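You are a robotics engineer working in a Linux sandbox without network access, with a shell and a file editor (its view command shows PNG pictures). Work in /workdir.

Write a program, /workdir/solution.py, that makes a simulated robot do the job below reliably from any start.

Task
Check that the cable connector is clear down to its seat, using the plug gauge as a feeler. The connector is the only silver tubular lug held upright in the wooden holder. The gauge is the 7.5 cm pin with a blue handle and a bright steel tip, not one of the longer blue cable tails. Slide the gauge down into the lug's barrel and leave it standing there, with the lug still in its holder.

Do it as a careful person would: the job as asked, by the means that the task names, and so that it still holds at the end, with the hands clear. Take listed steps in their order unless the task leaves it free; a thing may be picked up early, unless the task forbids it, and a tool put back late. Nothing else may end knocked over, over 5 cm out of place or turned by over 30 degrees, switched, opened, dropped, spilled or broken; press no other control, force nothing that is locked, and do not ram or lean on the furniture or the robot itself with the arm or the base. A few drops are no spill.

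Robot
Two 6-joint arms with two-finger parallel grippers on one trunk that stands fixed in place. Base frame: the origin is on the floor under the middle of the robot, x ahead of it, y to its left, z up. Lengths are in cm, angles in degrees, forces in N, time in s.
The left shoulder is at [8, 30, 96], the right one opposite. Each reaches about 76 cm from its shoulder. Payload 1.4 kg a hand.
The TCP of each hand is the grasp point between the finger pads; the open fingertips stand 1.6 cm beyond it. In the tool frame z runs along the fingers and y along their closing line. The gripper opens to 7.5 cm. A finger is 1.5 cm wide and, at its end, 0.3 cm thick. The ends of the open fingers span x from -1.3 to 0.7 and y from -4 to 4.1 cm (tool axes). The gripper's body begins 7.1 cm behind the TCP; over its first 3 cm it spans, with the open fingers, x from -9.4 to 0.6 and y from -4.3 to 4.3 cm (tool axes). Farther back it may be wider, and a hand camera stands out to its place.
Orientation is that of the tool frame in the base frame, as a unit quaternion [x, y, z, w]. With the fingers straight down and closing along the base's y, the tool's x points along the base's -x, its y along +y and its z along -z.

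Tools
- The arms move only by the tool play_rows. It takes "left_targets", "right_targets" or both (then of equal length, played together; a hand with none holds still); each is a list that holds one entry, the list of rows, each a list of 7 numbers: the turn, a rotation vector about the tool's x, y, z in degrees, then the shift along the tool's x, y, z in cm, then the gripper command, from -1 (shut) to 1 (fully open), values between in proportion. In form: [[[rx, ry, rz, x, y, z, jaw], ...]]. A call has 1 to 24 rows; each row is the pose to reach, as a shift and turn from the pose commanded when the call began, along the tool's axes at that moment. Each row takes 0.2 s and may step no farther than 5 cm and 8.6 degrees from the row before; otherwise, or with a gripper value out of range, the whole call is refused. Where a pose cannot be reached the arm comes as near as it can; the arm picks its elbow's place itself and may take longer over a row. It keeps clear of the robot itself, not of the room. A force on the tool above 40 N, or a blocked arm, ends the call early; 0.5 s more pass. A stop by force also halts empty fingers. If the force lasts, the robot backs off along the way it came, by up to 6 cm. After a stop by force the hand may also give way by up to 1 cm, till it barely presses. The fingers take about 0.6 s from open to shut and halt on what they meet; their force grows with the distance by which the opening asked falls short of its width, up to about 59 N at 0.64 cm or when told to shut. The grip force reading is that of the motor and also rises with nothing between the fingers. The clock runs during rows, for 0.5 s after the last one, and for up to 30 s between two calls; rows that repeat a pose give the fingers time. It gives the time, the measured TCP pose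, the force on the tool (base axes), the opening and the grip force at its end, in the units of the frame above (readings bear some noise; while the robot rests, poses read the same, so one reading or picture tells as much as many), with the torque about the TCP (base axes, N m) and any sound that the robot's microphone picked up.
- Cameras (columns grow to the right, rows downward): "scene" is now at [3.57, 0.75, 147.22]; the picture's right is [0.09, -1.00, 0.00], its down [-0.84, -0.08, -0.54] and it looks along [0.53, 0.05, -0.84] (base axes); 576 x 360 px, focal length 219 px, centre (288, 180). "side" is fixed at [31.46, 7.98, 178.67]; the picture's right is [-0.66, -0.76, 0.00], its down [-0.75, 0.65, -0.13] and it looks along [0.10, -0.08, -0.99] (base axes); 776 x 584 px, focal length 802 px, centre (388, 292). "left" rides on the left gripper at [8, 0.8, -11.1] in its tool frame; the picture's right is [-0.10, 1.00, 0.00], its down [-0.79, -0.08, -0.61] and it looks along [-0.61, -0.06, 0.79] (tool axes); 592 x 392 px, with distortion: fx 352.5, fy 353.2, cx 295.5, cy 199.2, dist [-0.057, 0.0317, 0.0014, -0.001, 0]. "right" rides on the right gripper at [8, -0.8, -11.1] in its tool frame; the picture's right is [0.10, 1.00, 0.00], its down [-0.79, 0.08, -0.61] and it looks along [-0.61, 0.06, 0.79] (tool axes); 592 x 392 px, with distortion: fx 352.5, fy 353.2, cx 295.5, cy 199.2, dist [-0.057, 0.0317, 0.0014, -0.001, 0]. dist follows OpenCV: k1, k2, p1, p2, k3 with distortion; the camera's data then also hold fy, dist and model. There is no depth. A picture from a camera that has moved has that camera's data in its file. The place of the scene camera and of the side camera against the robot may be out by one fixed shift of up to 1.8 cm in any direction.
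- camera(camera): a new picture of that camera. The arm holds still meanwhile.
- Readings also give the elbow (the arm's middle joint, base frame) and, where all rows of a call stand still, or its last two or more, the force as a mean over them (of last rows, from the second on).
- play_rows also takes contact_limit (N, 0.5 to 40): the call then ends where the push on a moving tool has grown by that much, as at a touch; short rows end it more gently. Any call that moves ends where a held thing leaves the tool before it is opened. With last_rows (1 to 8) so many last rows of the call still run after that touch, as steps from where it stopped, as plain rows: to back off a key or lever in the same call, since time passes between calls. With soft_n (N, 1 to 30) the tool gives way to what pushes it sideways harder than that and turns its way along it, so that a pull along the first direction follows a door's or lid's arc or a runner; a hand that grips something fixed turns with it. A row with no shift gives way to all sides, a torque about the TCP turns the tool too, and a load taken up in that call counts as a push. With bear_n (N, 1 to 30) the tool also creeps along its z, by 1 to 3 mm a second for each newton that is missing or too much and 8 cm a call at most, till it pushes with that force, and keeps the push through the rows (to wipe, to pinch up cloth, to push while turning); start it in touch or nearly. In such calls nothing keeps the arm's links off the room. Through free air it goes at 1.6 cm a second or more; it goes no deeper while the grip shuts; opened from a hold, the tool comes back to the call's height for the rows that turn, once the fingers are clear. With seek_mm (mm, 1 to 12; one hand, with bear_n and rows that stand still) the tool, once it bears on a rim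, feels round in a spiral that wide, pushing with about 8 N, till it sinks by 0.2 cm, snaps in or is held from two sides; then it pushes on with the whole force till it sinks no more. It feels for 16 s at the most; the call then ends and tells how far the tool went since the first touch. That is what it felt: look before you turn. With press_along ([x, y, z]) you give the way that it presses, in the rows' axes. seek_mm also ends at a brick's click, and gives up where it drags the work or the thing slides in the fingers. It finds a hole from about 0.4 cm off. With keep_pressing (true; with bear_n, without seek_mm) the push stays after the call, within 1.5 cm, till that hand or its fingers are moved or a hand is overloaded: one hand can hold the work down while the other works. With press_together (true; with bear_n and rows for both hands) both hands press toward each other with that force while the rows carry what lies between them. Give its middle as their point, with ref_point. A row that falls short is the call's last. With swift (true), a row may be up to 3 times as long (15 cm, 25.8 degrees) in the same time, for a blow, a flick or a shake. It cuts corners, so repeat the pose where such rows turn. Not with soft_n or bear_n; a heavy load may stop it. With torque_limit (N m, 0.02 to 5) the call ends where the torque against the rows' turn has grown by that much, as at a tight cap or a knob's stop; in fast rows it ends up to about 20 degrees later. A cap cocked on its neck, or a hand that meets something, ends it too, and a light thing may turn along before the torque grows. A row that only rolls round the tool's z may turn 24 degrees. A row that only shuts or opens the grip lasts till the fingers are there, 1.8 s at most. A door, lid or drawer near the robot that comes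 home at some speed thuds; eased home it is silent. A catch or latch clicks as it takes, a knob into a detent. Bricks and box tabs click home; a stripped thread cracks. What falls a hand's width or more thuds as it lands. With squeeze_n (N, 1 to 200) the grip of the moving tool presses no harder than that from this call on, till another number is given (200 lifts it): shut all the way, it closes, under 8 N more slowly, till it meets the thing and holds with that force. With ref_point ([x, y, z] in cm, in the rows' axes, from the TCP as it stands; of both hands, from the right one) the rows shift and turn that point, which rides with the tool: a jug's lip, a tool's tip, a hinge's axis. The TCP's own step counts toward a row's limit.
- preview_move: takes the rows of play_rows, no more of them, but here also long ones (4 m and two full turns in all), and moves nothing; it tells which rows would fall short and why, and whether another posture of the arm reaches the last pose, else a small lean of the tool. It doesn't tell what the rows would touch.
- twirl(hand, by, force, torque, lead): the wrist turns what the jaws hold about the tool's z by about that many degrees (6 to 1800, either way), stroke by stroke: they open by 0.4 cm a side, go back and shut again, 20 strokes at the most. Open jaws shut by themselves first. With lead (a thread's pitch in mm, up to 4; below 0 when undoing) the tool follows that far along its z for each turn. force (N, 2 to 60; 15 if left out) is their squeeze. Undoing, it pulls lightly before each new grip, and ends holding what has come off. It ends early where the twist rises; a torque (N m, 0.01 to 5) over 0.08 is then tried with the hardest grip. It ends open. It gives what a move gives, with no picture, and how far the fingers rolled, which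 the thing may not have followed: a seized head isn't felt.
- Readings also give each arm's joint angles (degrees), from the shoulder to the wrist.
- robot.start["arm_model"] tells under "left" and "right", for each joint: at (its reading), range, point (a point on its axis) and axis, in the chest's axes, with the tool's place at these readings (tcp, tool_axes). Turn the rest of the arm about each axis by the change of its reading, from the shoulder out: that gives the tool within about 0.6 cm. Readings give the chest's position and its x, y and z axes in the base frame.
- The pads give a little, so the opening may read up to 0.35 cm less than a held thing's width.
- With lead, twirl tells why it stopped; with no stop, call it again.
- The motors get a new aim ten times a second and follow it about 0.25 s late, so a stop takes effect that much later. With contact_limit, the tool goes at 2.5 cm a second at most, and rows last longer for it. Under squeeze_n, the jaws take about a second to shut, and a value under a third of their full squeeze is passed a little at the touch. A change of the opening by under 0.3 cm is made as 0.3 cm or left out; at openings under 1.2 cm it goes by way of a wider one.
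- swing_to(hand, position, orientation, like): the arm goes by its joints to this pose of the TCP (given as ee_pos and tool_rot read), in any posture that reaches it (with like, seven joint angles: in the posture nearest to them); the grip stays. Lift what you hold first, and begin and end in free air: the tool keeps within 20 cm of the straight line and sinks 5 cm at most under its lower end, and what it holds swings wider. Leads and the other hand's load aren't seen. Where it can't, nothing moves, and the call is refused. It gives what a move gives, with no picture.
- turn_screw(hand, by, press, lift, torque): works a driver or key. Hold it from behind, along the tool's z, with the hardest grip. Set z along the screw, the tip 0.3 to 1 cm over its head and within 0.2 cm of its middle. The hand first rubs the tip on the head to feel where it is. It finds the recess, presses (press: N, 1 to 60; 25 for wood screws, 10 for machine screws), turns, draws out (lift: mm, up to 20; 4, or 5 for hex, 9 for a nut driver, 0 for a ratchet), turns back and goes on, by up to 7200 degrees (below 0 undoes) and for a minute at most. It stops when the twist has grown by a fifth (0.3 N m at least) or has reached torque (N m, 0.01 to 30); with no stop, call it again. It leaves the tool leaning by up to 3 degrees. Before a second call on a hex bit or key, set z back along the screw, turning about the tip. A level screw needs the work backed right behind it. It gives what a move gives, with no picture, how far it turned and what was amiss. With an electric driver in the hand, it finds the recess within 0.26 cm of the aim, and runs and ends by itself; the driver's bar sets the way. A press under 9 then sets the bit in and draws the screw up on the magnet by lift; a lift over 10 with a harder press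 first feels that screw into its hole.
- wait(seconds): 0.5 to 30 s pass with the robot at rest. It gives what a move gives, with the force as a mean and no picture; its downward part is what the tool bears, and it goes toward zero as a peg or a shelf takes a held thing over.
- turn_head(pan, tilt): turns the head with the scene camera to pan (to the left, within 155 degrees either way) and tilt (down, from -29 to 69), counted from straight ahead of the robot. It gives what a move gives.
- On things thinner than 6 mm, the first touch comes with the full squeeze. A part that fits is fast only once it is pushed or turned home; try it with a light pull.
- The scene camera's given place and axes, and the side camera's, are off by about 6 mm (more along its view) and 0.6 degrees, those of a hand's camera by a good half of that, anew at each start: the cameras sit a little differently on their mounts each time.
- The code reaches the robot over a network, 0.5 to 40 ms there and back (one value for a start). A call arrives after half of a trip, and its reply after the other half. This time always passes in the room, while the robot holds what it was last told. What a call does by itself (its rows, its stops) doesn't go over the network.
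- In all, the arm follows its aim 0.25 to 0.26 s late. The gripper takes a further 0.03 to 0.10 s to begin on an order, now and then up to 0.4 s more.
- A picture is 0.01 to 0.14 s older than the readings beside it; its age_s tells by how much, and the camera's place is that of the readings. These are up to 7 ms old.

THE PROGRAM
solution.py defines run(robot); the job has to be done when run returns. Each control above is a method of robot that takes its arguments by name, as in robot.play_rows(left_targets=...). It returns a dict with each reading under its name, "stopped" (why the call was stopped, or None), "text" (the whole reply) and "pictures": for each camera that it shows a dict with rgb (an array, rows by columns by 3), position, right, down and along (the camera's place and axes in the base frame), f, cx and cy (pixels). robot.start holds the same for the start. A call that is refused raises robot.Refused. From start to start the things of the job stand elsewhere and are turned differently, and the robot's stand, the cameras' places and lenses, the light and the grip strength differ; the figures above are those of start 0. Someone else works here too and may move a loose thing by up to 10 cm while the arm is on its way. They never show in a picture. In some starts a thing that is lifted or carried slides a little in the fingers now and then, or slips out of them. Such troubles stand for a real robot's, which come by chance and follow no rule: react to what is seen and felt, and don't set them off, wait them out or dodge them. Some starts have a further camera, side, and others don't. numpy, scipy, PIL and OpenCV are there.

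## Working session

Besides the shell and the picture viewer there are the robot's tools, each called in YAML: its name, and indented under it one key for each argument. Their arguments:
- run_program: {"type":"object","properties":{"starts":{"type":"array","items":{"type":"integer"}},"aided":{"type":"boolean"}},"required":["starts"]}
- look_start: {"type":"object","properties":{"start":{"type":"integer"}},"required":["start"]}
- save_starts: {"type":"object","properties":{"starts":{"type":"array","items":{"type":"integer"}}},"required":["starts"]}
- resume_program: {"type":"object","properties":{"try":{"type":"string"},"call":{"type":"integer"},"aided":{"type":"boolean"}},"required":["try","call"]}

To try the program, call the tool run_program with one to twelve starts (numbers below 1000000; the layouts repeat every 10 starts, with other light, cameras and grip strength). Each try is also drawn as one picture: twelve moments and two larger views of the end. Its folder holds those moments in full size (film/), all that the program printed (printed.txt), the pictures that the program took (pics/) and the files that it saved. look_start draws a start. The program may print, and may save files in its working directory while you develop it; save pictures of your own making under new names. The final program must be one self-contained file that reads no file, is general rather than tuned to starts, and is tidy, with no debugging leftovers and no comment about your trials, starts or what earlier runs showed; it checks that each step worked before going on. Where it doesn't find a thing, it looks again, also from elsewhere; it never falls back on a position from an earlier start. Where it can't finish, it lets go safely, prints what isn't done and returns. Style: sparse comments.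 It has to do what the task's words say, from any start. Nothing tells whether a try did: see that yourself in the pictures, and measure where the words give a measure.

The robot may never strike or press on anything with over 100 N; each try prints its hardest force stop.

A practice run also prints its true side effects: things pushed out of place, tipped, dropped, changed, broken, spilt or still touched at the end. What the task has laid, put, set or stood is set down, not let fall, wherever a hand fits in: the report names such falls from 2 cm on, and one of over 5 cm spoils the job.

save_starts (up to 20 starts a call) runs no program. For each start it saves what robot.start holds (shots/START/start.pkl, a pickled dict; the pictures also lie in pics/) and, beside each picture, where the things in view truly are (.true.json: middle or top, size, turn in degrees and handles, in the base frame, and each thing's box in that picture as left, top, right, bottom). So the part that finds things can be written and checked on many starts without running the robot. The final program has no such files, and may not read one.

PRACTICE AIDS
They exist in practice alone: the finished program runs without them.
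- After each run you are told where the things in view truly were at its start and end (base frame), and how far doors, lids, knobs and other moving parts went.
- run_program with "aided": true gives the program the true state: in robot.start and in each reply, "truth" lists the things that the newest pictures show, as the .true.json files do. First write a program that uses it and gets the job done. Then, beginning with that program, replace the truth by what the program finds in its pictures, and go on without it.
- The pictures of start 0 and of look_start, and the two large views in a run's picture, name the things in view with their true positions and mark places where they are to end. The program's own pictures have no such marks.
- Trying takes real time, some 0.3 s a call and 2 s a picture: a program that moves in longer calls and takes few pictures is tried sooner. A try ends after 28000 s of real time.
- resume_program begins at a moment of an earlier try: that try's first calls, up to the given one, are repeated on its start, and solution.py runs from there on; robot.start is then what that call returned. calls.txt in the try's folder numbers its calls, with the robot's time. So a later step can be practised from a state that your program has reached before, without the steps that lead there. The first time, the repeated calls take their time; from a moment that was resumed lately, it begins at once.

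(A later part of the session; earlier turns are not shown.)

View /workdir/runs/020_start746563/film.png

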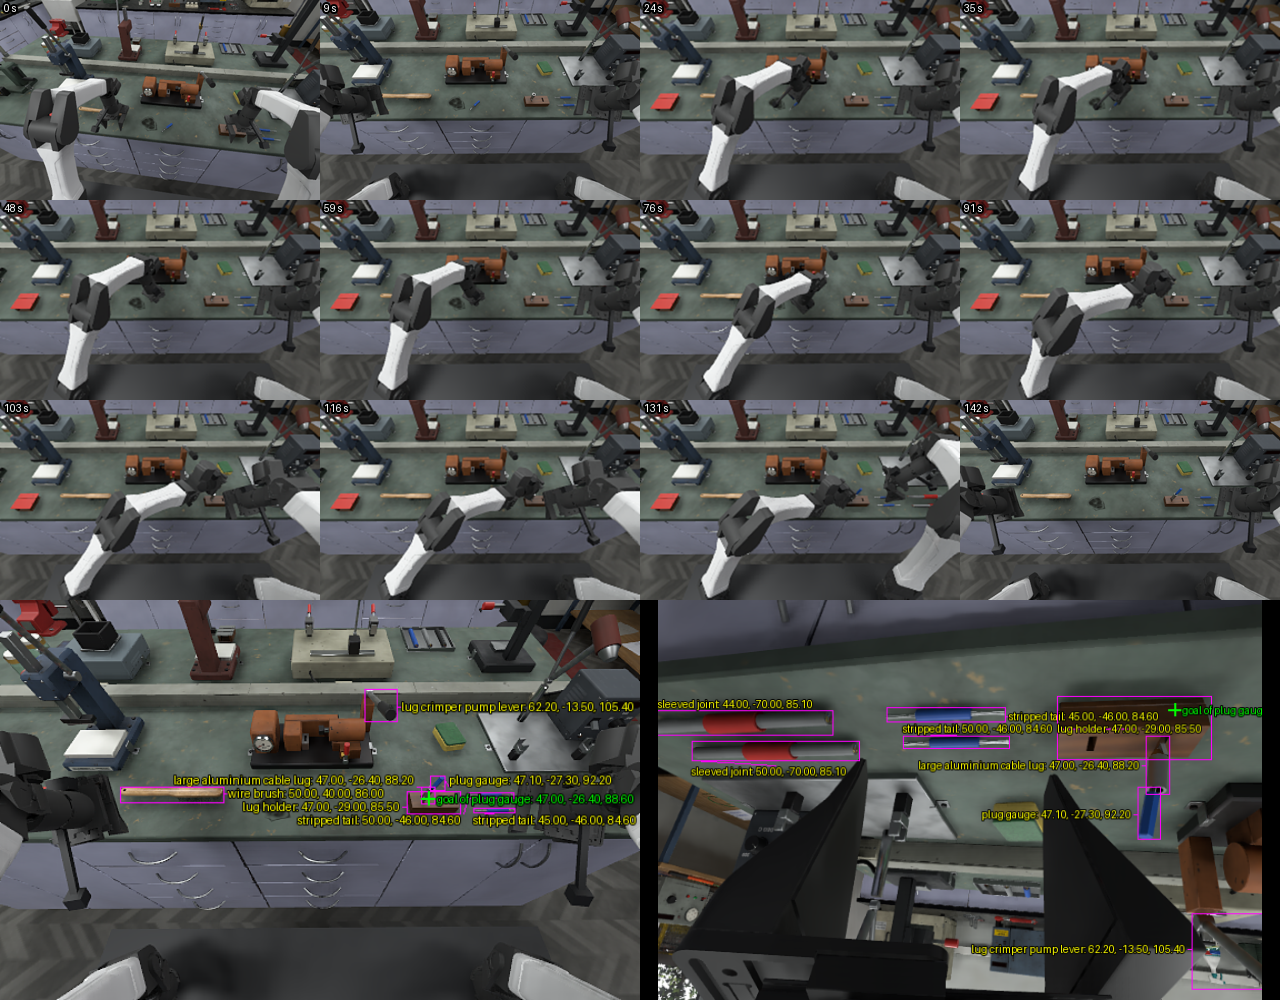

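View /workdir/runs/020_start500129/film.png

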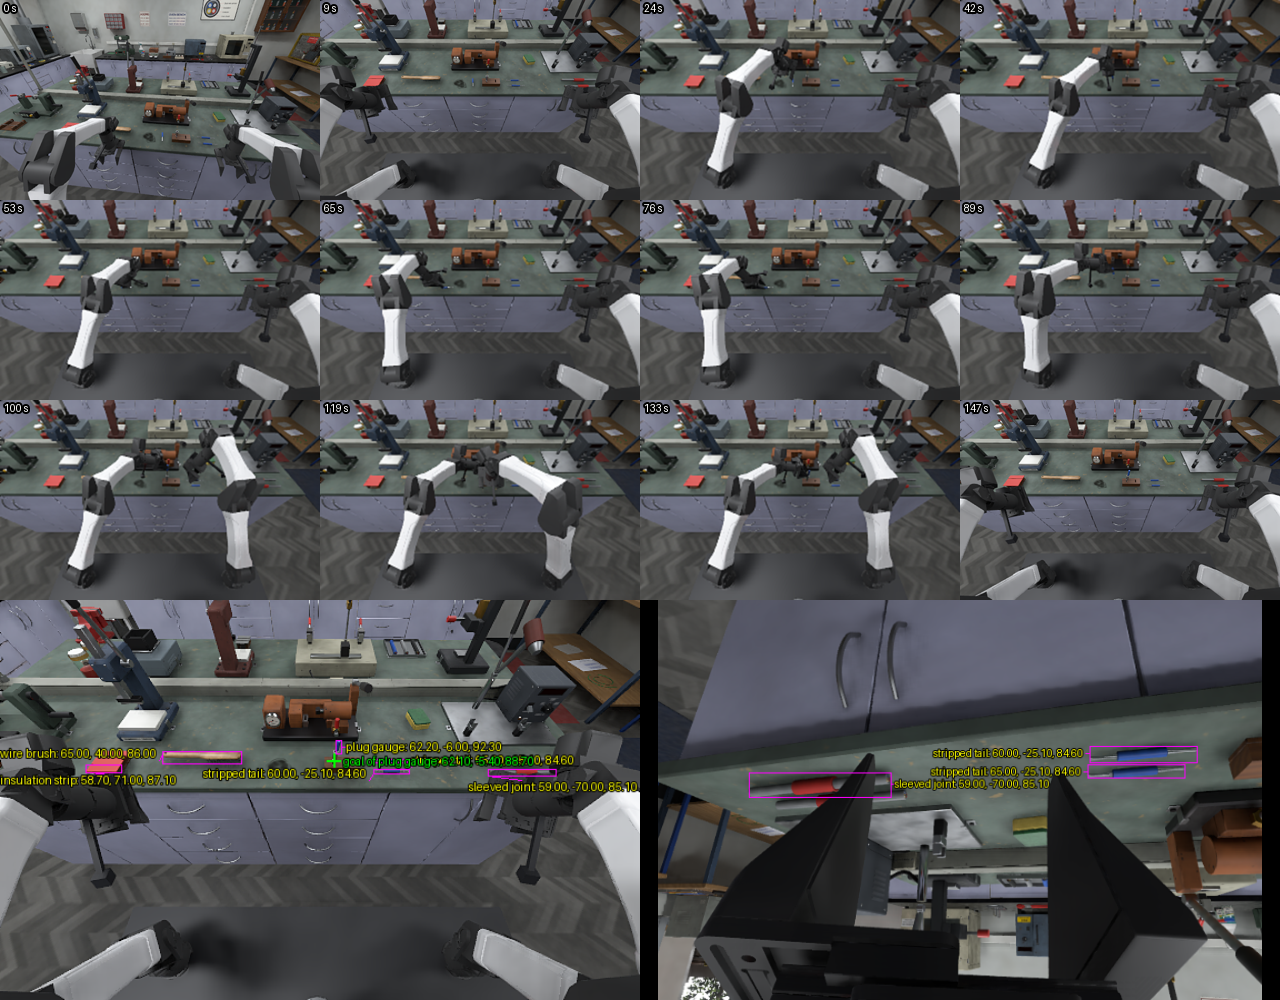

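run_program:
  starts: [77120,88231,99342,211453,322564,433675,544786,655897,766908,877019]

```text
start 77120: the program ran to its end; ended at 174 s after 126 calls; force stops 0; side effects: none; picture: runs/021_start77120/film.png
truly, at the start (base frame, cm): plug gauge middle [47.6, 13.1, 84.5], turned -152.0 degrees; first lug barrel top [52.0, -2.4, 88.7], turned -180.0 degrees; stripped tail middle [50.0, -22.4, 84.6], turned -90.0 degrees; stripped tail middle [55.0, -22.4, 84.6], turned -90.0 degrees; wire brush middle [55.0, 45.0, 86.0], turned -90.0 degrees; lug holder middle [52.0, -5.4, 85.5], turned -180.0 degrees; lug crimper pointer middle [68.0, 21.5, 91.5], turned to 0.0 degrees (shut 0.0, open 240.0); large aluminium cable lug middle [52.0, -2.4, 88.2], turned -180.0 degrees; sleeved joint middle [49.0, -65.0, 85.1], turned -90.0 degrees; sponge middle [77.0, -35.0, 85.6]; lug crimper release valve middle [64.4, -1.5, 91.4], turned to 90.0 degrees (shut 0.0, open 90.0); sleeved joint middle [55.0, -65.0, 85.1], turned -90.0 degrees; lug crimper pump lever middle [67.2, -8.5, 105.4], turned to -0.0 degrees (shut 0.0, open 32.0); gland top drawer middle [61.9, 5.0, 66.3], slid to 0.0 (shut 0.0, open 36.0); lug top drawer middle [61.9, 55.0, 66.3], slid to 0.0 (shut 0.0, open 36.0); lug crimper die middle [73.0, 4.8, 92.1], slid to 0.0 (shut 0.0, open 4.0)
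truly, at the end (base frame, cm): plug gauge middle [51.8, -3.1, 92.3], turned 28.0 degrees; first lug barrel top [52.1, -2.7, 88.7], turned -180.0 degrees; wire brush middle [55.0, 45.0, 86.0], turned -90.0 degrees; stripped tail middle [50.0, -22.4, 84.6], turned -90.0 degrees; sleeved joint middle [49.0, -65.0, 85.1], turned -90.0 degrees; stripped tail middle [55.0, -22.4, 84.6], turned -90.0 degrees; sleeved joint middle [55.0, -65.0, 85.1], turned -90.0 degrees; lug crimper pointer middle [68.0, 21.5, 91.5], turned to 0.0 degrees (shut 0.0, open 240.0); lug holder middle [52.0, -5.4, 85.5], turned 180.0 degrees
truly, parts that move: lug crimper pointer turns from 0 (shut) to 240 (open) degrees: 0 at the start, 0 to 0 on the way, 0 at the end; lug crimper release valve turns from 0 (shut) to 90 (open) degrees: 90 at the start, 90 to 90 on the way, 90 at the end; lug crimper pump lever turns from 0 (shut) to 32 (open) degrees: -0 at the start, -0 to -0 on the way, -0 at the end; gland top drawer slides from 0 (shut) to 360 (open) mm: 0 at the start, 0 to 0 on the way, 0 at the end; lug top drawer slides from 0 (shut) to 360 (open) mm: 0 at the start, 0 to 0 on the way, 0 at the end; lug crimper die slides from 0 (shut) to 40 (open) mm: 0 at the start, 0 to 0 on the way, 0 at the end; gland second drawer slides from 0 (shut) to 360 (open) mm: 0 at the start, 0 to 0 on the way, 0 at the end
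The gauge stands in the lug's barrel, down at the seat.

start 88231: the program ran to its end; ended at 164 s after 110 calls; force stops 0; side effects: none; picture: runs/021_start88231/film.png
truly, at the start (base frame, cm): plug gauge middle [50.7, 19.9, 84.5], turned 94.0 degrees; first lug barrel top [47.0, 4.4, 88.7], turned 180.0 degrees; stripped tail middle [45.0, -15.6, 84.6], turned -90.0 degrees; stripped tail middle [50.0, -15.6, 84.6], turned -90.0 degrees; wire brush middle [50.0, 50.0, 86.0], turned -90.0 degrees; lug crimper pointer middle [63.0, 26.5, 91.5], turned to 0.0 degrees (shut 0.0, open 240.0); large aluminium cable lug middle [47.0, 4.4, 88.2], turned 180.0 degrees; lug holder middle [47.0, 1.4, 85.5], turned -180.0 degrees; sleeved joint middle [44.0, -60.0, 85.1], turned -90.0 degrees; sleeved joint middle [50.0, -60.0, 85.1], turned -90.0 degrees; sponge middle [72.0, -30.0, 85.6]; lug crimper release valve middle [59.4, 3.5, 91.4], turned to 90.0 degrees (shut 0.0, open 90.0); gland top drawer middle [56.9, 10.0, 66.3], slid to 0.0 (shut 0.0, open 36.0); lug crimper die middle [68.0, 9.8, 92.1], slid to 0.0 (shut 0.0, open 4.0); lug crimper pump lever middle [62.2, -3.5, 105.4], turned to -0.0 degrees (shut 0.0, open 32.0); lug top drawer middle [56.9, 60.0, 66.3], slid to 0.0 (shut 0.0, open 36.0)
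truly, at the end (base frame, cm): plug gauge middle [47.4, 4.3, 92.3], turned 77.0 degrees; first lug barrel top [47.1, 4.4, 88.7], turned 180.0 degrees; wire brush middle [50.0, 50.0, 86.0], turned -90.0 degrees; sleeved joint middle [44.0, -60.0, 85.1], turned -90.0 degrees; sleeved joint middle [50.0, -60.0, 85.1], turned -90.0 degrees; stripped tail middle [45.0, -15.6, 84.6], turned -90.0 degrees; stripped tail middle [50.0, -15.6, 84.6], turned -90.0 degrees; lug crimper pointer middle [63.0, 26.5, 91.5], turned to 0.0 degrees (shut 0.0, open 240.0); large aluminium cable lug middle [47.1, 4.4, 88.2], turned 180.0 degrees
truly, parts that move: lug crimper pointer turns from 0 (shut) to 240 (open) degrees: 0 at the start, 0 to 0 on the way, 0 at the end; lug crimper release valve turns from 0 (shut) to 90 (open) degrees: 90 at the start, 90 to 90 on the way, 90 at the end; gland top drawer slides from 0 (shut) to 360 (open) mm: 0 at the start, 0 to 0 on the way, 0 at the end; lug crimper die slides from 0 (shut) to 40 (open) mm: 0 at the start, 0 to 0 on the way, 0 at the end; lug crimper pump lever turns from 0 (shut) to 32 (open) degrees: -0 at the start, -0 to -0 on the way, -0 at the end; lug top drawer slides from 0 (shut) to 360 (open) mm: 0 at the start, 0 to 0 on the way, 0 at the end; cap cupboard left door turns from 0 (shut) to 105 (open) degrees: 0 at the start, 0 to 0 on the way, 0 at the end; gland second drawer slides from 0 (shut) to 360 (open) mm: 0 at the start, 0 to 0 on the way, 0 at the end
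The gauge stands in the lug's barrel, down at the seat.

start 99342: the program ran to its end; ended at 163 s after 109 calls; force stops 0; side effects: none; picture: runs/021_start99342/film.png
truly, at the start (base frame, cm): plug gauge middle [52.7, 20.2, 84.5], turned 128.0 degrees; first lug barrel top [47.0, 7.5, 88.7], turned -180.0 degrees; stripped tail middle [45.0, -12.5, 84.6], turned -90.0 degrees; wire brush middle [50.0, 50.0, 86.0], turned -90.0 degrees; stripped tail middle [50.0, -12.5, 84.6], turned -90.0 degrees; large aluminium cable lug middle [47.0, 7.5, 88.2], turned -180.0 degrees; lug holder middle [47.0, 4.5, 85.5], turned -180.0 degrees; sleeved joint middle [44.0, -60.0, 85.1], turned -90.0 degrees; sleeved joint middle [50.0, -60.0, 85.1], turned -90.0 degrees; sponge middle [72.0, -30.0, 85.6]; lug crimper release valve middle [59.4, 3.5, 91.4], turned to 90.0 degrees (shut 0.0, open 90.0); gland top drawer middle [56.9, 10.0, 66.3], slid to 0.0 (shut 0.0, open 36.0); lug crimper die middle [68.0, 9.8, 92.1], slid to 0.0 (shut 0.0, open 4.0); lug crimper pump lever middle [62.2, -3.5, 105.4], turned to -0.0 degrees (shut 0.0, open 32.0); lug top drawer middle [56.9, 60.0, 66.3], slid to 0.0 (shut 0.0, open 36.0); cap cupboard left door middle [40.9, -32.6, 44.2], turned to 0.0 degrees (shut 0.0, open 105.0)
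truly, at the end (base frame, cm): plug gauge middle [47.1, 6.6, 92.3], turned 84.0 degrees; first lug barrel top [47.1, 7.2, 88.7], turned 180.0 degrees; wire brush middle [50.0, 50.0, 86.0], turned -90.0 degrees; sleeved joint middle [44.0, -60.0, 85.1], turned -90.0 degrees; sleeved joint middle [50.0, -60.0, 85.1], turned -90.0 degrees; stripped tail middle [45.0, -12.5, 84.6], turned -90.0 degrees; stripped tail middle [50.0, -12.5, 84.6], turned -90.0 degrees; large aluminium cable lug middle [47.1, 7.2, 88.2], turned 180.0 degrees; lug holder middle [47.0, 4.5, 85.5], turned 180.0 degrees
truly, parts that move: lug crimper release valve turns from 0 (shut) to 90 (open) degrees: 90 at the start, 90 to 90 on the way, 90 at the end; gland top drawer slides from 0 (shut) to 360 (open) mm: 0 at the start, 0 to 0 on the way, 0 at the end; lug crimper die slides from 0 (shut) to 40 (open) mm: 0 at the start, 0 to 0 on the way, 0 at the end; lug crimper pump lever turns from 0 (shut) to 32 (open) degrees: -0 at the start, -0 to -0 on the way, -0 at the end; lug top drawer slides from 0 (shut) to 360 (open) mm: 0 at the start, 0 to 0 on the way, 0 at the end; cap cupboard left door turns from 0 (shut) to 105 (open) degrees: 0 at the start, 0 to 0 on the way, 0 at the end; gland second drawer slides from 0 (shut) to 360 (open) mm: 0 at the start, 0 to 0 on the way, 0 at the end; lug crimper pointer turns from 0 (shut) to 240 (open) degrees: 0 at the start, 0 to 0 on the way, 0 at the end
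The gauge stands in the lug's barrel, down at the seat.

start 211453: the program ran to its end; ended at 161 s after 119 calls; force stops 0; side effects: none; picture: runs/021_start211453/film.png
truly, at the start (base frame, cm): plug gauge middle [45.3, 3.7, 84.5], turned 137.0 degrees; first lug barrel top [47.0, -26.0, 88.7], turned 180.0 degrees; lug holder middle [47.0, -29.0, 85.5], turned 180.0 degrees; large aluminium cable lug middle [47.0, -26.0, 88.2], turned 180.0 degrees; wire brush middle [50.0, 40.0, 86.0], turned -90.0 degrees; stripped tail middle [45.0, -46.0, 84.6], turned -90.0 degrees; stripped tail middle [50.0, -46.0, 84.6], turned -90.0 degrees; lug crimper pointer middle [63.0, 16.5, 91.5], turned to 0.0 degrees (shut 0.0, open 240.0); lug crimper release valve middle [59.4, -6.5, 91.4], turned to 90.0 degrees (shut 0.0, open 90.0); lug crimper pump lever middle [62.2, -13.5, 105.4], turned to -0.0 degrees (shut 0.0, open 32.0); sponge middle [72.0, -40.0, 85.6]; lug top drawer middle [56.9, 50.0, 66.3], slid to 0.0 (shut 0.0, open 36.0); gland top drawer middle [56.9, 0.0, 66.3], slid to 0.0 (shut 0.0, open 36.0); lug crimper die middle [68.0, -0.2, 92.1], slid to 0.0 (shut 0.0, open 4.0)
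truly, at the end (base frame, cm): plug gauge middle [47.2, -27.3, 92.2], turned 91.0 degrees; first lug barrel top [47.1, -26.4, 88.6], turned 180.0 degrees; stripped tail middle [45.0, -46.0, 84.6], turned -90.0 degrees; large aluminium cable lug middle [47.1, -26.4, 88.2], turned 180.0 degrees; wire brush middle [50.0, 40.0, 86.0], turned -90.0 degrees; lug holder middle [47.0, -29.0, 85.5], turned 180.0 degrees; stripped tail middle [50.0, -46.0, 84.6], turned -90.0 degrees; sleeved joint middle [44.0, -70.0, 85.1], turned -90.0 degrees; sleeved joint middle [50.0, -70.0, 85.1], turned -90.0 degrees; lug crimper pointer middle [63.0, 16.5, 91.5], turned to 0.0 degrees (shut 0.0, open 240.0); lug crimper pump lever middle [62.2, -13.5, 105.4], turned to -0.0 degrees (shut 0.0, open 32.0); sponge middle [72.0, -40.0, 85.6]
truly, parts that move: lug crimper pointer turns from 0 (shut) to 240 (open) degrees: 0 at the start, 0 to 0 on the way, 0 at the end; lug crimper release valve turns from 0 (shut) to 90 (open) degrees: 90 at the start, 90 to 90 on the way, 90 at the end; lug crimper pump lever turns from 0 (shut) to 32 (open) degrees: -0 at the start, -0 to -0 on the way, -0 at the end; lug top drawer slides from 0 (shut) to 360 (open) mm: 0 at the start, 0 to 0 on the way, 0 at the end; gland top drawer slides from 0 (shut) to 360 (open) mm: 0 at the start, 0 to 0 on the way, 0 at the end; lug crimper die slides from 0 (shut) to 40 (open) mm: 0 at the start, 0 to 0 on the way, 0 at the end; gland second drawer slides from 0 (shut) to 360 (open) mm: 0 at the start, 0 to 0 on the way, 0 at the end
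The gauge stands in the lug's barrel, down at the seat.

start 322564: the program ran to its end; ended at 146 s after 105 calls; force stops 0; side effects: none; picture: runs/021_start322564/film.png
truly, at the start (base frame, cm): plug gauge middle [48.9, -0.3, 84.5], turned -147.0 degrees; first lug barrel top [52.0, -16.4, 88.7], turned 180.0 degrees; stripped tail middle [50.0, -36.4, 84.6], turned -90.0 degrees; lug holder middle [52.0, -19.4, 85.5], turned -180.0 degrees; stripped tail middle [55.0, -36.4, 84.6], turned -90.0 degrees; large aluminium cable lug middle [52.0, -16.4, 88.2], turned 180.0 degrees; wire brush middle [55.0, 45.0, 86.0], turned -90.0 degrees; lug crimper pointer middle [68.0, 21.5, 91.5], turned to 0.0 degrees (shut 0.0, open 240.0); sleeved joint middle [49.0, -65.0, 85.1], turned -90.0 degrees; sponge middle [77.0, -35.0, 85.6]; lug crimper release valve middle [64.4, -1.5, 91.4], turned to 90.0 degrees (shut 0.0, open 90.0); sleeved joint middle [55.0, -65.0, 85.1], turned -90.0 degrees; lug crimper pump lever middle [67.2, -8.5, 105.4], turned to -0.0 degrees (shut 0.0, open 32.0); lug top drawer middle [61.9, 55.0, 66.3], slid to 0.0 (shut 0.0, open 36.0); gland top drawer middle [61.9, 5.0, 66.3], slid to 0.0 (shut 0.0, open 36.0); lug crimper die middle [73.0, 4.8, 92.1], slid to 0.0 (shut 0.0, open 4.0)
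truly, at the end (base frame, cm): plug gauge middle [52.2, -16.5, 92.3], turned -89.0 degrees; first lug barrel top [52.1, -16.4, 88.7], turned 180.0 degrees; stripped tail middle [50.0, -36.4, 84.6], turned -90.0 degrees; wire brush middle [55.0, 45.0, 86.0], turned -90.0 degrees; stripped tail middle [55.0, -36.4, 84.6], turned -90.0 degrees; lug holder middle [52.0, -19.4, 85.5], turned 180.0 degrees; large aluminium cable lug middle [52.1, -16.4, 88.2], turned 180.0 degrees; sleeved joint middle [49.0, -65.0, 85.1], turned -90.0 degrees; sleeved joint middle [55.0, -65.0, 85.1], turned -90.0 degrees; lug crimper pointer middle [68.0, 21.5, 91.5], turned to 0.0 degrees (shut 0.0, open 240.0)
truly, parts that move: lug crimper pointer turns from 0 (shut) to 240 (open) degrees: 0 at the start, 0 to 0 on the way, 0 at the end; lug crimper release valve turns from 0 (shut) to 90 (open) degrees: 90 at the start, 90 to 90 on the way, 90 at the end; lug crimper pump lever turns from 0 (shut) to 32 (open) degrees: -0 at the start, -0 to -0 on the way, -0 at the end; lug top drawer slides from 0 (shut) to 360 (open) mm: 0 at the start, 0 to 0 on the way, 0 at the end; gland top drawer slides from 0 (shut) to 360 (open) mm: 0 at the start, 0 to 0 on the way, 0 at the end; lug crimper die slides from 0 (shut) to 40 (open) mm: 0 at the start, 0 to 0 on the way, 0 at the end; gland second drawer slides from 0 (shut) to 360 (open) mm: 0 at the start, 0 to 0 on the way, 0 at the end
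The gauge stands in the lug's barrel, down at the seat.

start 433675: the program ran to its end; ended at 118 s after 77 calls; force stops 0; side effects: none; picture: runs/021_start433675/film.png
truly, at the start (base frame, cm): plug gauge middle [44.4, -5.4, 84.5], turned -91.0 degrees; first lug barrel top [53.4, -13.0, 88.7], turned -180.0 degrees; stripped tail middle [51.4, -33.0, 84.6], turned -90.0 degrees; wire brush middle [50.0, 40.0, 86.0], turned -90.0 degrees; stripped tail middle [56.4, -33.0, 84.6], turned -90.0 degrees; lug holder middle [53.4, -16.0, 85.5], turned -180.0 degrees; large aluminium cable lug middle [53.4, -13.0, 88.2], turned -180.0 degrees; lug crimper pointer middle [63.0, 16.5, 91.5], turned to 0.0 degrees (shut 0.0, open 240.0); lug crimper release valve middle [59.4, -6.5, 91.4], turned to 90.0 degrees (shut 0.0, open 90.0); lug crimper pump lever middle [62.2, -13.5, 105.4], turned to -0.0 degrees (shut 0.0, open 32.0); sponge middle [72.0, -40.0, 85.6]; lug top drawer middle [56.9, 50.0, 66.3], slid to 0.0 (shut 0.0, open 36.0); gland top drawer middle [56.9, 0.0, 66.3], slid to 0.0 (shut 0.0, open 36.0); lug crimper die middle [68.0, -0.2, 92.1], slid to 0.0 (shut 0.0, open 4.0)
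truly, at the end (base frame, cm): plug gauge middle [53.7, -12.9, 92.3], turned -150.0 degrees; first lug barrel top [53.5, -12.9, 88.7], turned -180.0 degrees; wire brush middle [50.0, 40.0, 86.0], turned -90.0 degrees; stripped tail middle [51.4, -33.0, 84.6], turned -90.0 degrees; stripped tail middle [56.4, -33.0, 84.6], turned -90.0 degrees; lug holder middle [53.4, -16.0, 85.5], turned 180.0 degrees; sleeved joint middle [44.0, -70.0, 85.1], turned -90.0 degrees; large aluminium cable lug middle [53.5, -12.9, 88.2], turned -180.0 degrees; sleeved joint middle [50.0, -70.0, 85.1], turned -90.0 degrees; lug crimper pump lever middle [62.2, -13.5, 105.4], turned to -0.0 degrees (shut 0.0, open 32.0); lug crimper pointer middle [63.0, 16.5, 91.5], turned to 0.0 degrees (shut 0.0, open 240.0); sponge middle [72.0, -40.0, 85.6]; lug crimper release valve middle [59.4, -6.5, 91.4], turned to 90.0 degrees (shut 0.0, open 90.0)
truly, parts that move: lug crimper pointer turns from 0 (shut) to 240 (open) degrees: 0 at the start, 0 to 0 on the way, 0 at the end; lug crimper release valve turns from 0 (shut) to 90 (open) degrees: 90 at the start, 90 to 90 on the way, 90 at the end; lug crimper pump lever turns from 0 (shut) to 32 (open) degrees: -0 at the start, -0 to -0 on the way, -0 at the end; lug top drawer slides from 0 (shut) to 360 (open) mm: 0 at the start, 0 to 0 on the way, 0 at the end; gland top drawer slides from 0 (shut) to 360 (open) mm: 0 at the start, 0 to 0 on the way, 0 at the end; lug crimper die slides from 0 (shut) to 40 (open) mm: 0 at the start, 0 to 0 on the way, 0 at the end; gland second drawer slides from 0 (shut) to 360 (open) mm: 0 at the start, 0 to 0 on the way, 0 at the end
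The gauge stands in the lug's barrel, down at the seat.

start 544786: the program ran to its end; ended at 207 s after 127 calls; force stops 0; side effects: none; picture: runs/021_start544786/film.png
truly, at the start (base frame, cm): plug gauge middle [43.5, 5.8, 84.5], turned 101.0 degrees; first lug barrel top [47.0, -14.8, 88.7], turned 180.0 degrees; stripped tail middle [45.0, -34.8, 84.6], turned -90.0 degrees; stripped tail middle [50.0, -34.8, 84.6], turned -90.0 degrees; lug holder middle [47.0, -17.8, 85.5], turned -180.0 degrees; wire brush middle [50.0, 45.0, 86.0], turned -90.0 degrees; large aluminium cable lug middle [47.0, -14.8, 88.2], turned 180.0 degrees; lug crimper pointer middle [63.0, 21.5, 91.5], turned to 0.0 degrees (shut 0.0, open 240.0); sponge middle [72.0, -35.0, 85.6]; lug crimper release valve middle [59.4, -1.5, 91.4], turned to 90.0 degrees (shut 0.0, open 90.0); lug crimper pump lever middle [62.2, -8.5, 105.4], turned to -0.0 degrees (shut 0.0, open 32.0); gland top drawer middle [56.9, 5.0, 66.3], slid to 0.0 (shut 0.0, open 36.0); lug crimper die middle [68.0, 4.8, 92.1], slid to 0.0 (shut 0.0, open 4.0); lug top drawer middle [56.9, 55.0, 66.3], slid to 0.0 (shut 0.0, open 36.0); cap cupboard left door middle [40.9, -37.6, 44.2], turned to 0.0 degrees (shut 0.0, open 105.0)
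truly, at the end (base frame, cm): plug gauge middle [46.9, -13.5, 92.2], turned -65.0 degrees; first lug barrel top [47.1, -14.4, 88.6], turned 180.0 degrees; stripped tail middle [45.0, -34.8, 84.6], turned -90.0 degrees; wire brush middle [50.0, 45.0, 86.0], turned -90.0 degrees; stripped tail middle [50.0, -34.8, 84.6], turned -90.0 degrees; lug holder middle [47.0, -17.8, 85.5], turned 180.0 degrees; sleeved joint middle [44.0, -65.0, 85.1], turned -90.0 degrees; large aluminium cable lug middle [47.1, -14.4, 88.2], turned 180.0 degrees; sleeved joint middle [50.0, -65.0, 85.1], turned -90.0 degrees; lug crimper pointer middle [63.0, 21.5, 91.5], turned to 0.0 degrees (shut 0.0, open 240.0)
truly, parts that move: lug crimper pointer turns from 0 (shut) to 240 (open) degrees: 0 at the start, 0 to 0 on the way, 0 at the end; lug crimper release valve turns from 0 (shut) to 90 (open) degrees: 90 at the start, 90 to 90 on the way, 90 at the end; lug crimper pump lever turns from 0 (shut) to 32 (open) degrees: -0 at the start, -0 to -0 on the way, -0 at the end; gland top drawer slides from 0 (shut) to 360 (open) mm: 0 at the start, 0 to 0 on the way, 0 at the end; lug crimper die slides from 0 (shut) to 40 (open) mm: 0 at the start, 0 to 0 on the way, 0 at the end; lug top drawer slides from 0 (shut) to 360 (open) mm: 0 at the start, 0 to 0 on the way, 0 at the end; cap cupboard left door turns from 0 (shut) to 105 (open) degrees: 0 at the start, 0 to 0 on the way, 0 at the end; gland second drawer slides from 0 (shut) to 360 (open) mm: 0 at the start, 0 to 0 on the way, 0 at the end
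The gauge stands in the lug's barrel, down at the seat.

start 655897: the program ran to its end; ended at 173 s after 118 calls; force stops 0; side effects: none; picture: runs/021_start655897/film.png
truly, at the start (base frame, cm): plug gauge middle [48.6, 15.5, 84.5], turned -26.0 degrees; first lug barrel top [52.9, -8.0, 88.7], turned -180.0 degrees; stripped tail middle [50.9, -28.0, 84.6], turned -90.0 degrees; wire brush middle [50.0, 45.0, 86.0], turned -90.0 degrees; stripped tail middle [55.9, -28.0, 84.6], turned -90.0 degrees; lug holder middle [52.9, -11.0, 85.5], turned -180.0 degrees; lug crimper pointer middle [63.0, 21.5, 91.5], turned to 0.0 degrees (shut 0.0, open 240.0); large aluminium cable lug middle [52.9, -8.0, 88.2], turned -180.0 degrees; sponge middle [72.0, -35.0, 85.6]; lug crimper release valve middle [59.4, -1.5, 91.4], turned to 90.0 degrees (shut 0.0, open 90.0); sleeved joint middle [44.0, -65.0, 85.1], turned -90.0 degrees; lug crimper pump lever middle [62.2, -8.5, 105.4], turned to -0.0 degrees (shut 0.0, open 32.0); sleeved joint middle [50.0, -65.0, 85.1], turned -90.0 degrees; gland top drawer middle [56.9, 5.0, 66.3], slid to 0.0 (shut 0.0, open 36.0); lug top drawer middle [56.9, 55.0, 66.3], slid to 0.0 (shut 0.0, open 36.0); lug crimper die middle [68.0, 4.8, 92.1], slid to 0.0 (shut 0.0, open 4.0)
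truly, at the end (base frame, cm): plug gauge middle [53.2, -8.1, 92.3], turned 80.0 degrees; first lug barrel top [53.0, -8.0, 88.7], turned 180.0 degrees; wire brush middle [50.0, 45.0, 86.0], turned -90.0 degrees; stripped tail middle [50.9, -28.0, 84.6], turned -90.0 degrees; sleeved joint middle [44.0, -65.0, 85.1], turned -90.0 degrees; stripped tail middle [55.9, -28.0, 84.6], turned -90.0 degrees; sleeved joint middle [50.0, -65.0, 85.1], turned -90.0 degrees; lug crimper pointer middle [63.0, 21.5, 91.5], turned to 0.0 degrees (shut 0.0, open 240.0); lug holder middle [52.9, -11.0, 85.5], turned 180.0 degrees; large aluminium cable lug middle [53.0, -8.0, 88.2], turned 180.0 degrees
truly, parts that move: lug crimper pointer turns from 0 (shut) to 240 (open) degrees: 0 at the start, 0 to 0 on the way, 0 at the end; lug crimper release valve turns from 0 (shut) to 90 (open) degrees: 90 at the start, 90 to 90 on the way, 90 at the end; lug crimper pump lever turns from 0 (shut) to 32 (open) degrees: -0 at the start, -0 to -0 on the way, -0 at the end; gland top drawer slides from 0 (shut) to 360 (open) mm: 0 at the start, 0 to 0 on the way, 0 at the end; lug top drawer slides from 0 (shut) to 360 (open) mm: 0 at the start, 0 to 0 on the way, 0 at the end; lug crimper die slides from 0 (shut) to 40 (open) mm: 0 at the start, 0 to 0 on the way, 0 at the end; cap cupboard left door turns from 0 (shut) to 105 (open) degrees: 0 at the start, 0 to 0 on the way, 0 at the end; gland second drawer slides from 0 (shut) to 360 (open) mm: 0 at the start, 0 to 0 on the way, 0 at the end
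The gauge stands in the lug's barrel, down at the seat.

start 766908: the program ran to its end; ended at 123 s after 77 calls; force stops 0; side effects: none; picture: runs/021_start766908/film.png
truly, at the start (base frame, cm): plug gauge middle [41.6, 21.5, 84.5], turned -73.0 degrees; first lug barrel top [47.0, 2.5, 88.7], turned -180.0 degrees; stripped tail middle [45.0, -17.5, 84.6], turned -90.0 degrees; wire brush middle [50.0, 45.0, 86.0], turned -90.0 degrees; stripped tail middle [50.0, -17.5, 84.6], turned -90.0 degrees; lug crimper pointer middle [63.0, 21.5, 91.5], turned to 0.0 degrees (shut 0.0, open 240.0); large aluminium cable lug middle [47.0, 2.5, 88.2], turned -180.0 degrees; lug holder middle [47.0, -0.5, 85.5], turned -180.0 degrees; sponge middle [72.0, -35.0, 85.6]; lug crimper release valve middle [59.4, -1.5, 91.4], turned to 90.0 degrees (shut 0.0, open 90.0); lug crimper pump lever middle [62.2, -8.5, 105.4], turned to -0.0 degrees (shut 0.0, open 32.0); lug crimper die middle [68.0, 4.8, 92.1], slid to 0.0 (shut 0.0, open 4.0); gland top drawer middle [56.9, 5.0, 66.3], slid to 0.0 (shut 0.0, open 36.0); lug top drawer middle [56.9, 55.0, 66.3], slid to 0.0 (shut 0.0, open 36.0); cap cupboard left door middle [40.9, -37.6, 44.2], turned to 0.0 degrees (shut 0.0, open 105.0)
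truly, at the end (base frame, cm): plug gauge middle [47.2, 2.4, 92.3], turned 27.0 degrees; first lug barrel top [47.1, 2.4, 88.7], turned 180.0 degrees; wire brush middle [50.0, 45.0, 86.0], turned -90.0 degrees; stripped tail middle [45.0, -17.5, 84.6], turned -90.0 degrees; sleeved joint middle [44.0, -65.0, 85.1], turned -90.0 degrees; stripped tail middle [50.0, -17.5, 84.6], turned -90.0 degrees; sleeved joint middle [50.0, -65.0, 85.1], turned -90.0 degrees; lug crimper pointer middle [63.0, 21.5, 91.5], turned to 0.0 degrees (shut 0.0, open 240.0); large aluminium cable lug middle [47.1, 2.4, 88.2], turned 180.0 degrees; lug crimper pump lever middle [62.2, -8.5, 105.4], turned to -0.0 degrees (shut 0.0, open 32.0); sponge middle [72.0, -35.0, 85.6]
truly, parts that move: lug crimper pointer turns from 0 (shut) to 240 (open) degrees: 0 at the start, 0 to 0 on the way, 0 at the end; lug crimper release valve turns from 0 (shut) to 90 (open) degrees: 90 at the start, 90 to 90 on the way, 90 at the end; lug crimper pump lever turns from 0 (shut) to 32 (open) degrees: -0 at the start, -0 to -0 on the way, -0 at the end; lug crimper die slides from 0 (shut) to 40 (open) mm: 0 at the start, 0 to 0 on the way, 0 at the end; gland top drawer slides from 0 (shut) to 360 (open) mm: 0 at the start, 0 to 0 on the way, 0 at the end; lug top drawer slides from 0 (shut) to 360 (open) mm: 0 at the start, 0 to 0 on the way, 0 at the end; cap cupboard left door turns from 0 (shut) to 105 (open) degrees: 0 at the start, 0 to 0 on the way, 0 at the end
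The gauge stands in the lug's barrel, down at the seat.

start 877019: the program ran to its end; ended at 152 s after 104 calls; force stops 0; side effects: none; picture: runs/021_start877019/film.png
truly, at the start (base frame, cm): plug gauge middle [62.8, 4.4, 84.5], turned -176.0 degrees; first lug barrel top [62.0, -5.1, 88.7], turned -180.0 degrees; stripped tail middle [60.0, -25.1, 84.6], turned -90.0 degrees; stripped tail middle [65.0, -25.1, 84.6], turned -90.0 degrees; wire brush middle [65.0, 40.0, 86.0], turned -90.0 degrees; lug holder middle [62.0, -8.1, 85.5], turned -180.0 degrees; large aluminium cable lug middle [62.0, -5.1, 88.2], turned -180.0 degrees; lug crimper pointer middle [78.0, 16.5, 91.5], turned to 0.0 degrees (shut 0.0, open 240.0); lug crimper release valve middle [74.4, -6.5, 91.4], turned to 90.0 degrees (shut 0.0, open 90.0); lug top drawer middle [71.9, 50.0, 66.3], slid to 0.0 (shut 0.0, open 36.0); lug crimper pump lever middle [77.2, -13.5, 105.4], turned to -0.0 degrees (shut 0.0, open 32.0)
truly, at the end (base frame, cm): plug gauge middle [62.2, -6.0, 92.3], turned 77.0 degrees; first lug barrel top [62.1, -5.4, 88.7], turned 180.0 degrees; stripped tail middle [60.0, -25.1, 84.6], turned -90.0 degrees; wire brush middle [65.0, 40.0, 86.0], turned -90.0 degrees; stripped tail middle [65.0, -25.1, 84.6], turned -90.0 degrees; insulation strip middle [58.7, 71.0, 87.1], turned -90.0 degrees
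truly, parts that move: lug crimper pointer turns from 0 (shut) to 240 (open) degrees: 0 at the start, 0 to 0 on the way, 0 at the end; lug crimper release valve turns from 0 (shut) to 90 (open) degrees: 90 at the start, 90 to 90 on the way, 90 at the end; lug top drawer slides from 0 (shut) to 360 (open) mm: 0 at the start, 0 to 0 on the way, 0 at the end; lug crimper pump lever turns from 0 (shut) to 32 (open) degrees: -0 at the start, -0 to -0 on the way, -0 at the end; lug crimper die slides from 0 (shut) to 40 (open) mm: 0 at the start, 0 to 0 on the way, 0 at the end; gland top drawer slides from 0 (shut) to 360 (open) mm: 0 at the start, 0 to 0 on the way, 0 at the end; gland second drawer slides from 0 (shut) to 360 (open) mm: 0 at the start, 0 to 0 on the way, 0 at the end
The gauge stands in the lug's barrel, down at the seat.
```

View /workdir/runs/021_start544786/film.png

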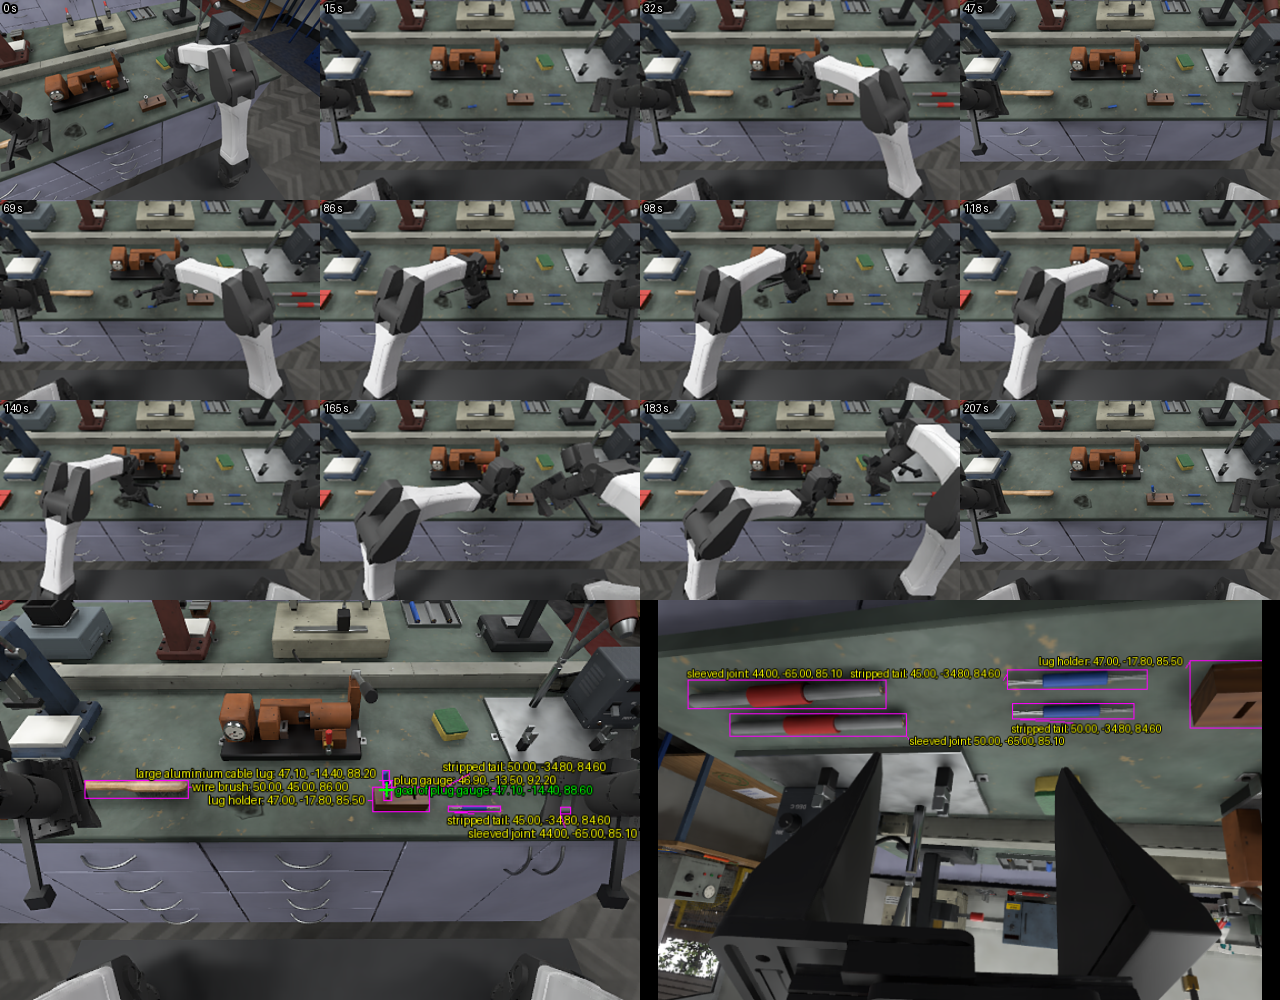

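```bash
cd /workdir; md5sum solution.py; for d in runs/020_* runs/021_*; do echo "$d: $(cat $d/printed.txt | tr '\n' '|')"; done; head -c 1500 runs/021_start544786/calls.txt; echo; ls runs/021_start544786 runs/021_start544786/pics | head -120; sed -n '/^def run/,$p' solution.py
```

```text
3fb77ac9ce121de4c58a7d502e62203c  solution.py
runs/020_start173896: The gauge stands in the lug's barrel, down at the seat.|
runs/020_start282907: The gauge stands in the lug's barrel, down at the seat.|
runs/020_start391018: The gauge stands in the lug's barrel, down at the seat.|
runs/020_start410270: The gauge stands in the lug's barrel, down at the seat.|
runs/020_start500129: The gauge stands in the lug's barrel, down at the seat.|
runs/020_start528341: The gauge stands in the lug's barrel, down at the seat.|
runs/020_start637452: The gauge stands in the lug's barrel, down at the seat.|
runs/020_start746563: The gauge stands in the lug's barrel, down at the seat.|
runs/020_start855674: The gauge stands in the lug's barrel, down at the seat.|
runs/020_start964785: The gauge stands in the lug's barrel, down at the seat.|
runs/021_start211453: The gauge stands in the lug's barrel, down at the seat.|
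runs/021_start322564: The gauge stands in the lug's barrel, down at the seat.|
runs/021_start433675: The gauge stands in the lug's barrel, down at the seat.|
runs/021_start544786: The gauge stands in the lug's barrel, down at the seat.|
runs/021_start655897: The gauge stands in the lug's barrel, down at the seat.|
runs/021_start766908: The gauge stands in the lug's barrel, down at the seat.|
runs/021_start77120: The gauge stands in the lug's barrel, down at the seat.|
runs/021_start877019: The gauge stands in the lug's barrel, down at the seat.|
runs/021_start88231: The gauge stands in the lug's barrel, down at the seat.|
runs/021_start99342: The gauge stands in the lug's barrel, down at the seat.|
1 1.8 s play_rows
2 3.7 s play_rows
3 5.5 s play_rows
4 7.5 s play_rows
5 8.8 s turn_head
6 8.8 s camera
7 11.9 s play_rows
8 11.9 s camera
9 15.0 s play_rows
10 19.5 s play_rows
11 19.5 s camera
12 23.3 s play_rows
13 23.4 s camera
14 27.0 s play_rows
15 32.0 s play_rows
16 32.0 s camera
17 37.2 s play_rows
18 41.6 s play_rows
19 41.7 s camera
20 45.9 s play_rows
21 46.9 s turn_head
22 46.9 s camera
23 49.9 s play_rows
24 50.0 s camera
25 53.0 s play_rows
26 57.6 s play_rows
27 57.6 s camera
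28 61.2 s play_rows
29 61.2 s camera
30 64.8 s play_rows
31 69.4 s play_rows
32 69.5 s camera
33 74.8 s play_rows
34 78.7 s play_rows
35 78.8 s camera
36 80.4 s play_rows
37 80.4 s camera
38 81.8 s play_rows
39 83.0 s play_rows
40 84.2 s play_rows
41 85.3 s play_rows
42 86.5 s play_rows
43 87.6 s play_rows
44 88.8 s play_rows
45 89.9 s play_rows
46 91.0 s play_rows
47 92.2 s play_rows
48 93.3 s play_rows
49 94.7 s play_rows
50 96.0 s play_rows
51 98.2 s play_rows
52 105.1 s play_rows
53 106.5 s play_rows
54 107.6 s play_rows
55 108.8 s play_rows
56 109.9 s play_rows
57 111.1 s play_rows
58 112.2 s play_rows
59 113.4 s play_rows
60 114.5 s play_rows
61 115.7 s play_rows
62 116.8 s play_rows
63 118.0 s play_rows
64 119.1 s play_rows
65 120.9 s play_rows
66 123.0 s play_rows
67 125.1 s play_rows
68 125.1 s camera
69 126.6 s play_rows
70 127.7 s play_rows
71 128.9 s play_rows
72 130.0 s play_rows
73 131.2 s play_rows
74 132.3 s play_rows
75 133.5 s play_rows
76 134.6 s play_rows
77 135.8 s p
runs/021_start544786:
calls.txt
film
film.png
pics
printed.txt
solution.py

runs/021_start544786/pics:
000_left.json
000_left.png
000_right.json
000_right.png
000_scene.json
000_scene.png
000_side.json
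000_side.png
007_scene.json
007_scene.png
009_right.json
009_right.png
013_left.json
013_left.png
016_left.json
016_left.png
020_right.json
020_right.png
024_left.json
024_left.png
028_scene.json
028_scene.png
030_right.json
030_right.png
034_left.json
034_left.png
037_left.json
037_left.png
041_right.json
041_right.png
045_left.json
045_left.png
048_left.json
048_left.png
086_left.json
086_left.png
106_right.json
106_right.png
108_right.json
108_right.png
114_right.json
114_right.png
116_right.json
116_right.png
120_right.json
120_right.png
122_right.json
122_right.png
143_right.json
143_right.png
145_right.json
145_right.png
149_right.json
149_right.png
151_right.json
151_right.png
def run(robot):
    job = Job(robot)
    trouble = job.work()
    if trouble is None:
        print("The gauge stands in the lug's barrel, down at the seat.")
    else:
        print(f"Not done: the gauge is not in the lug's barrel ({trouble}).")
    try:
        job.finish()
    except Trouble as error:
        print(f"Not done: the hands are not back at rest ({error}).")
```

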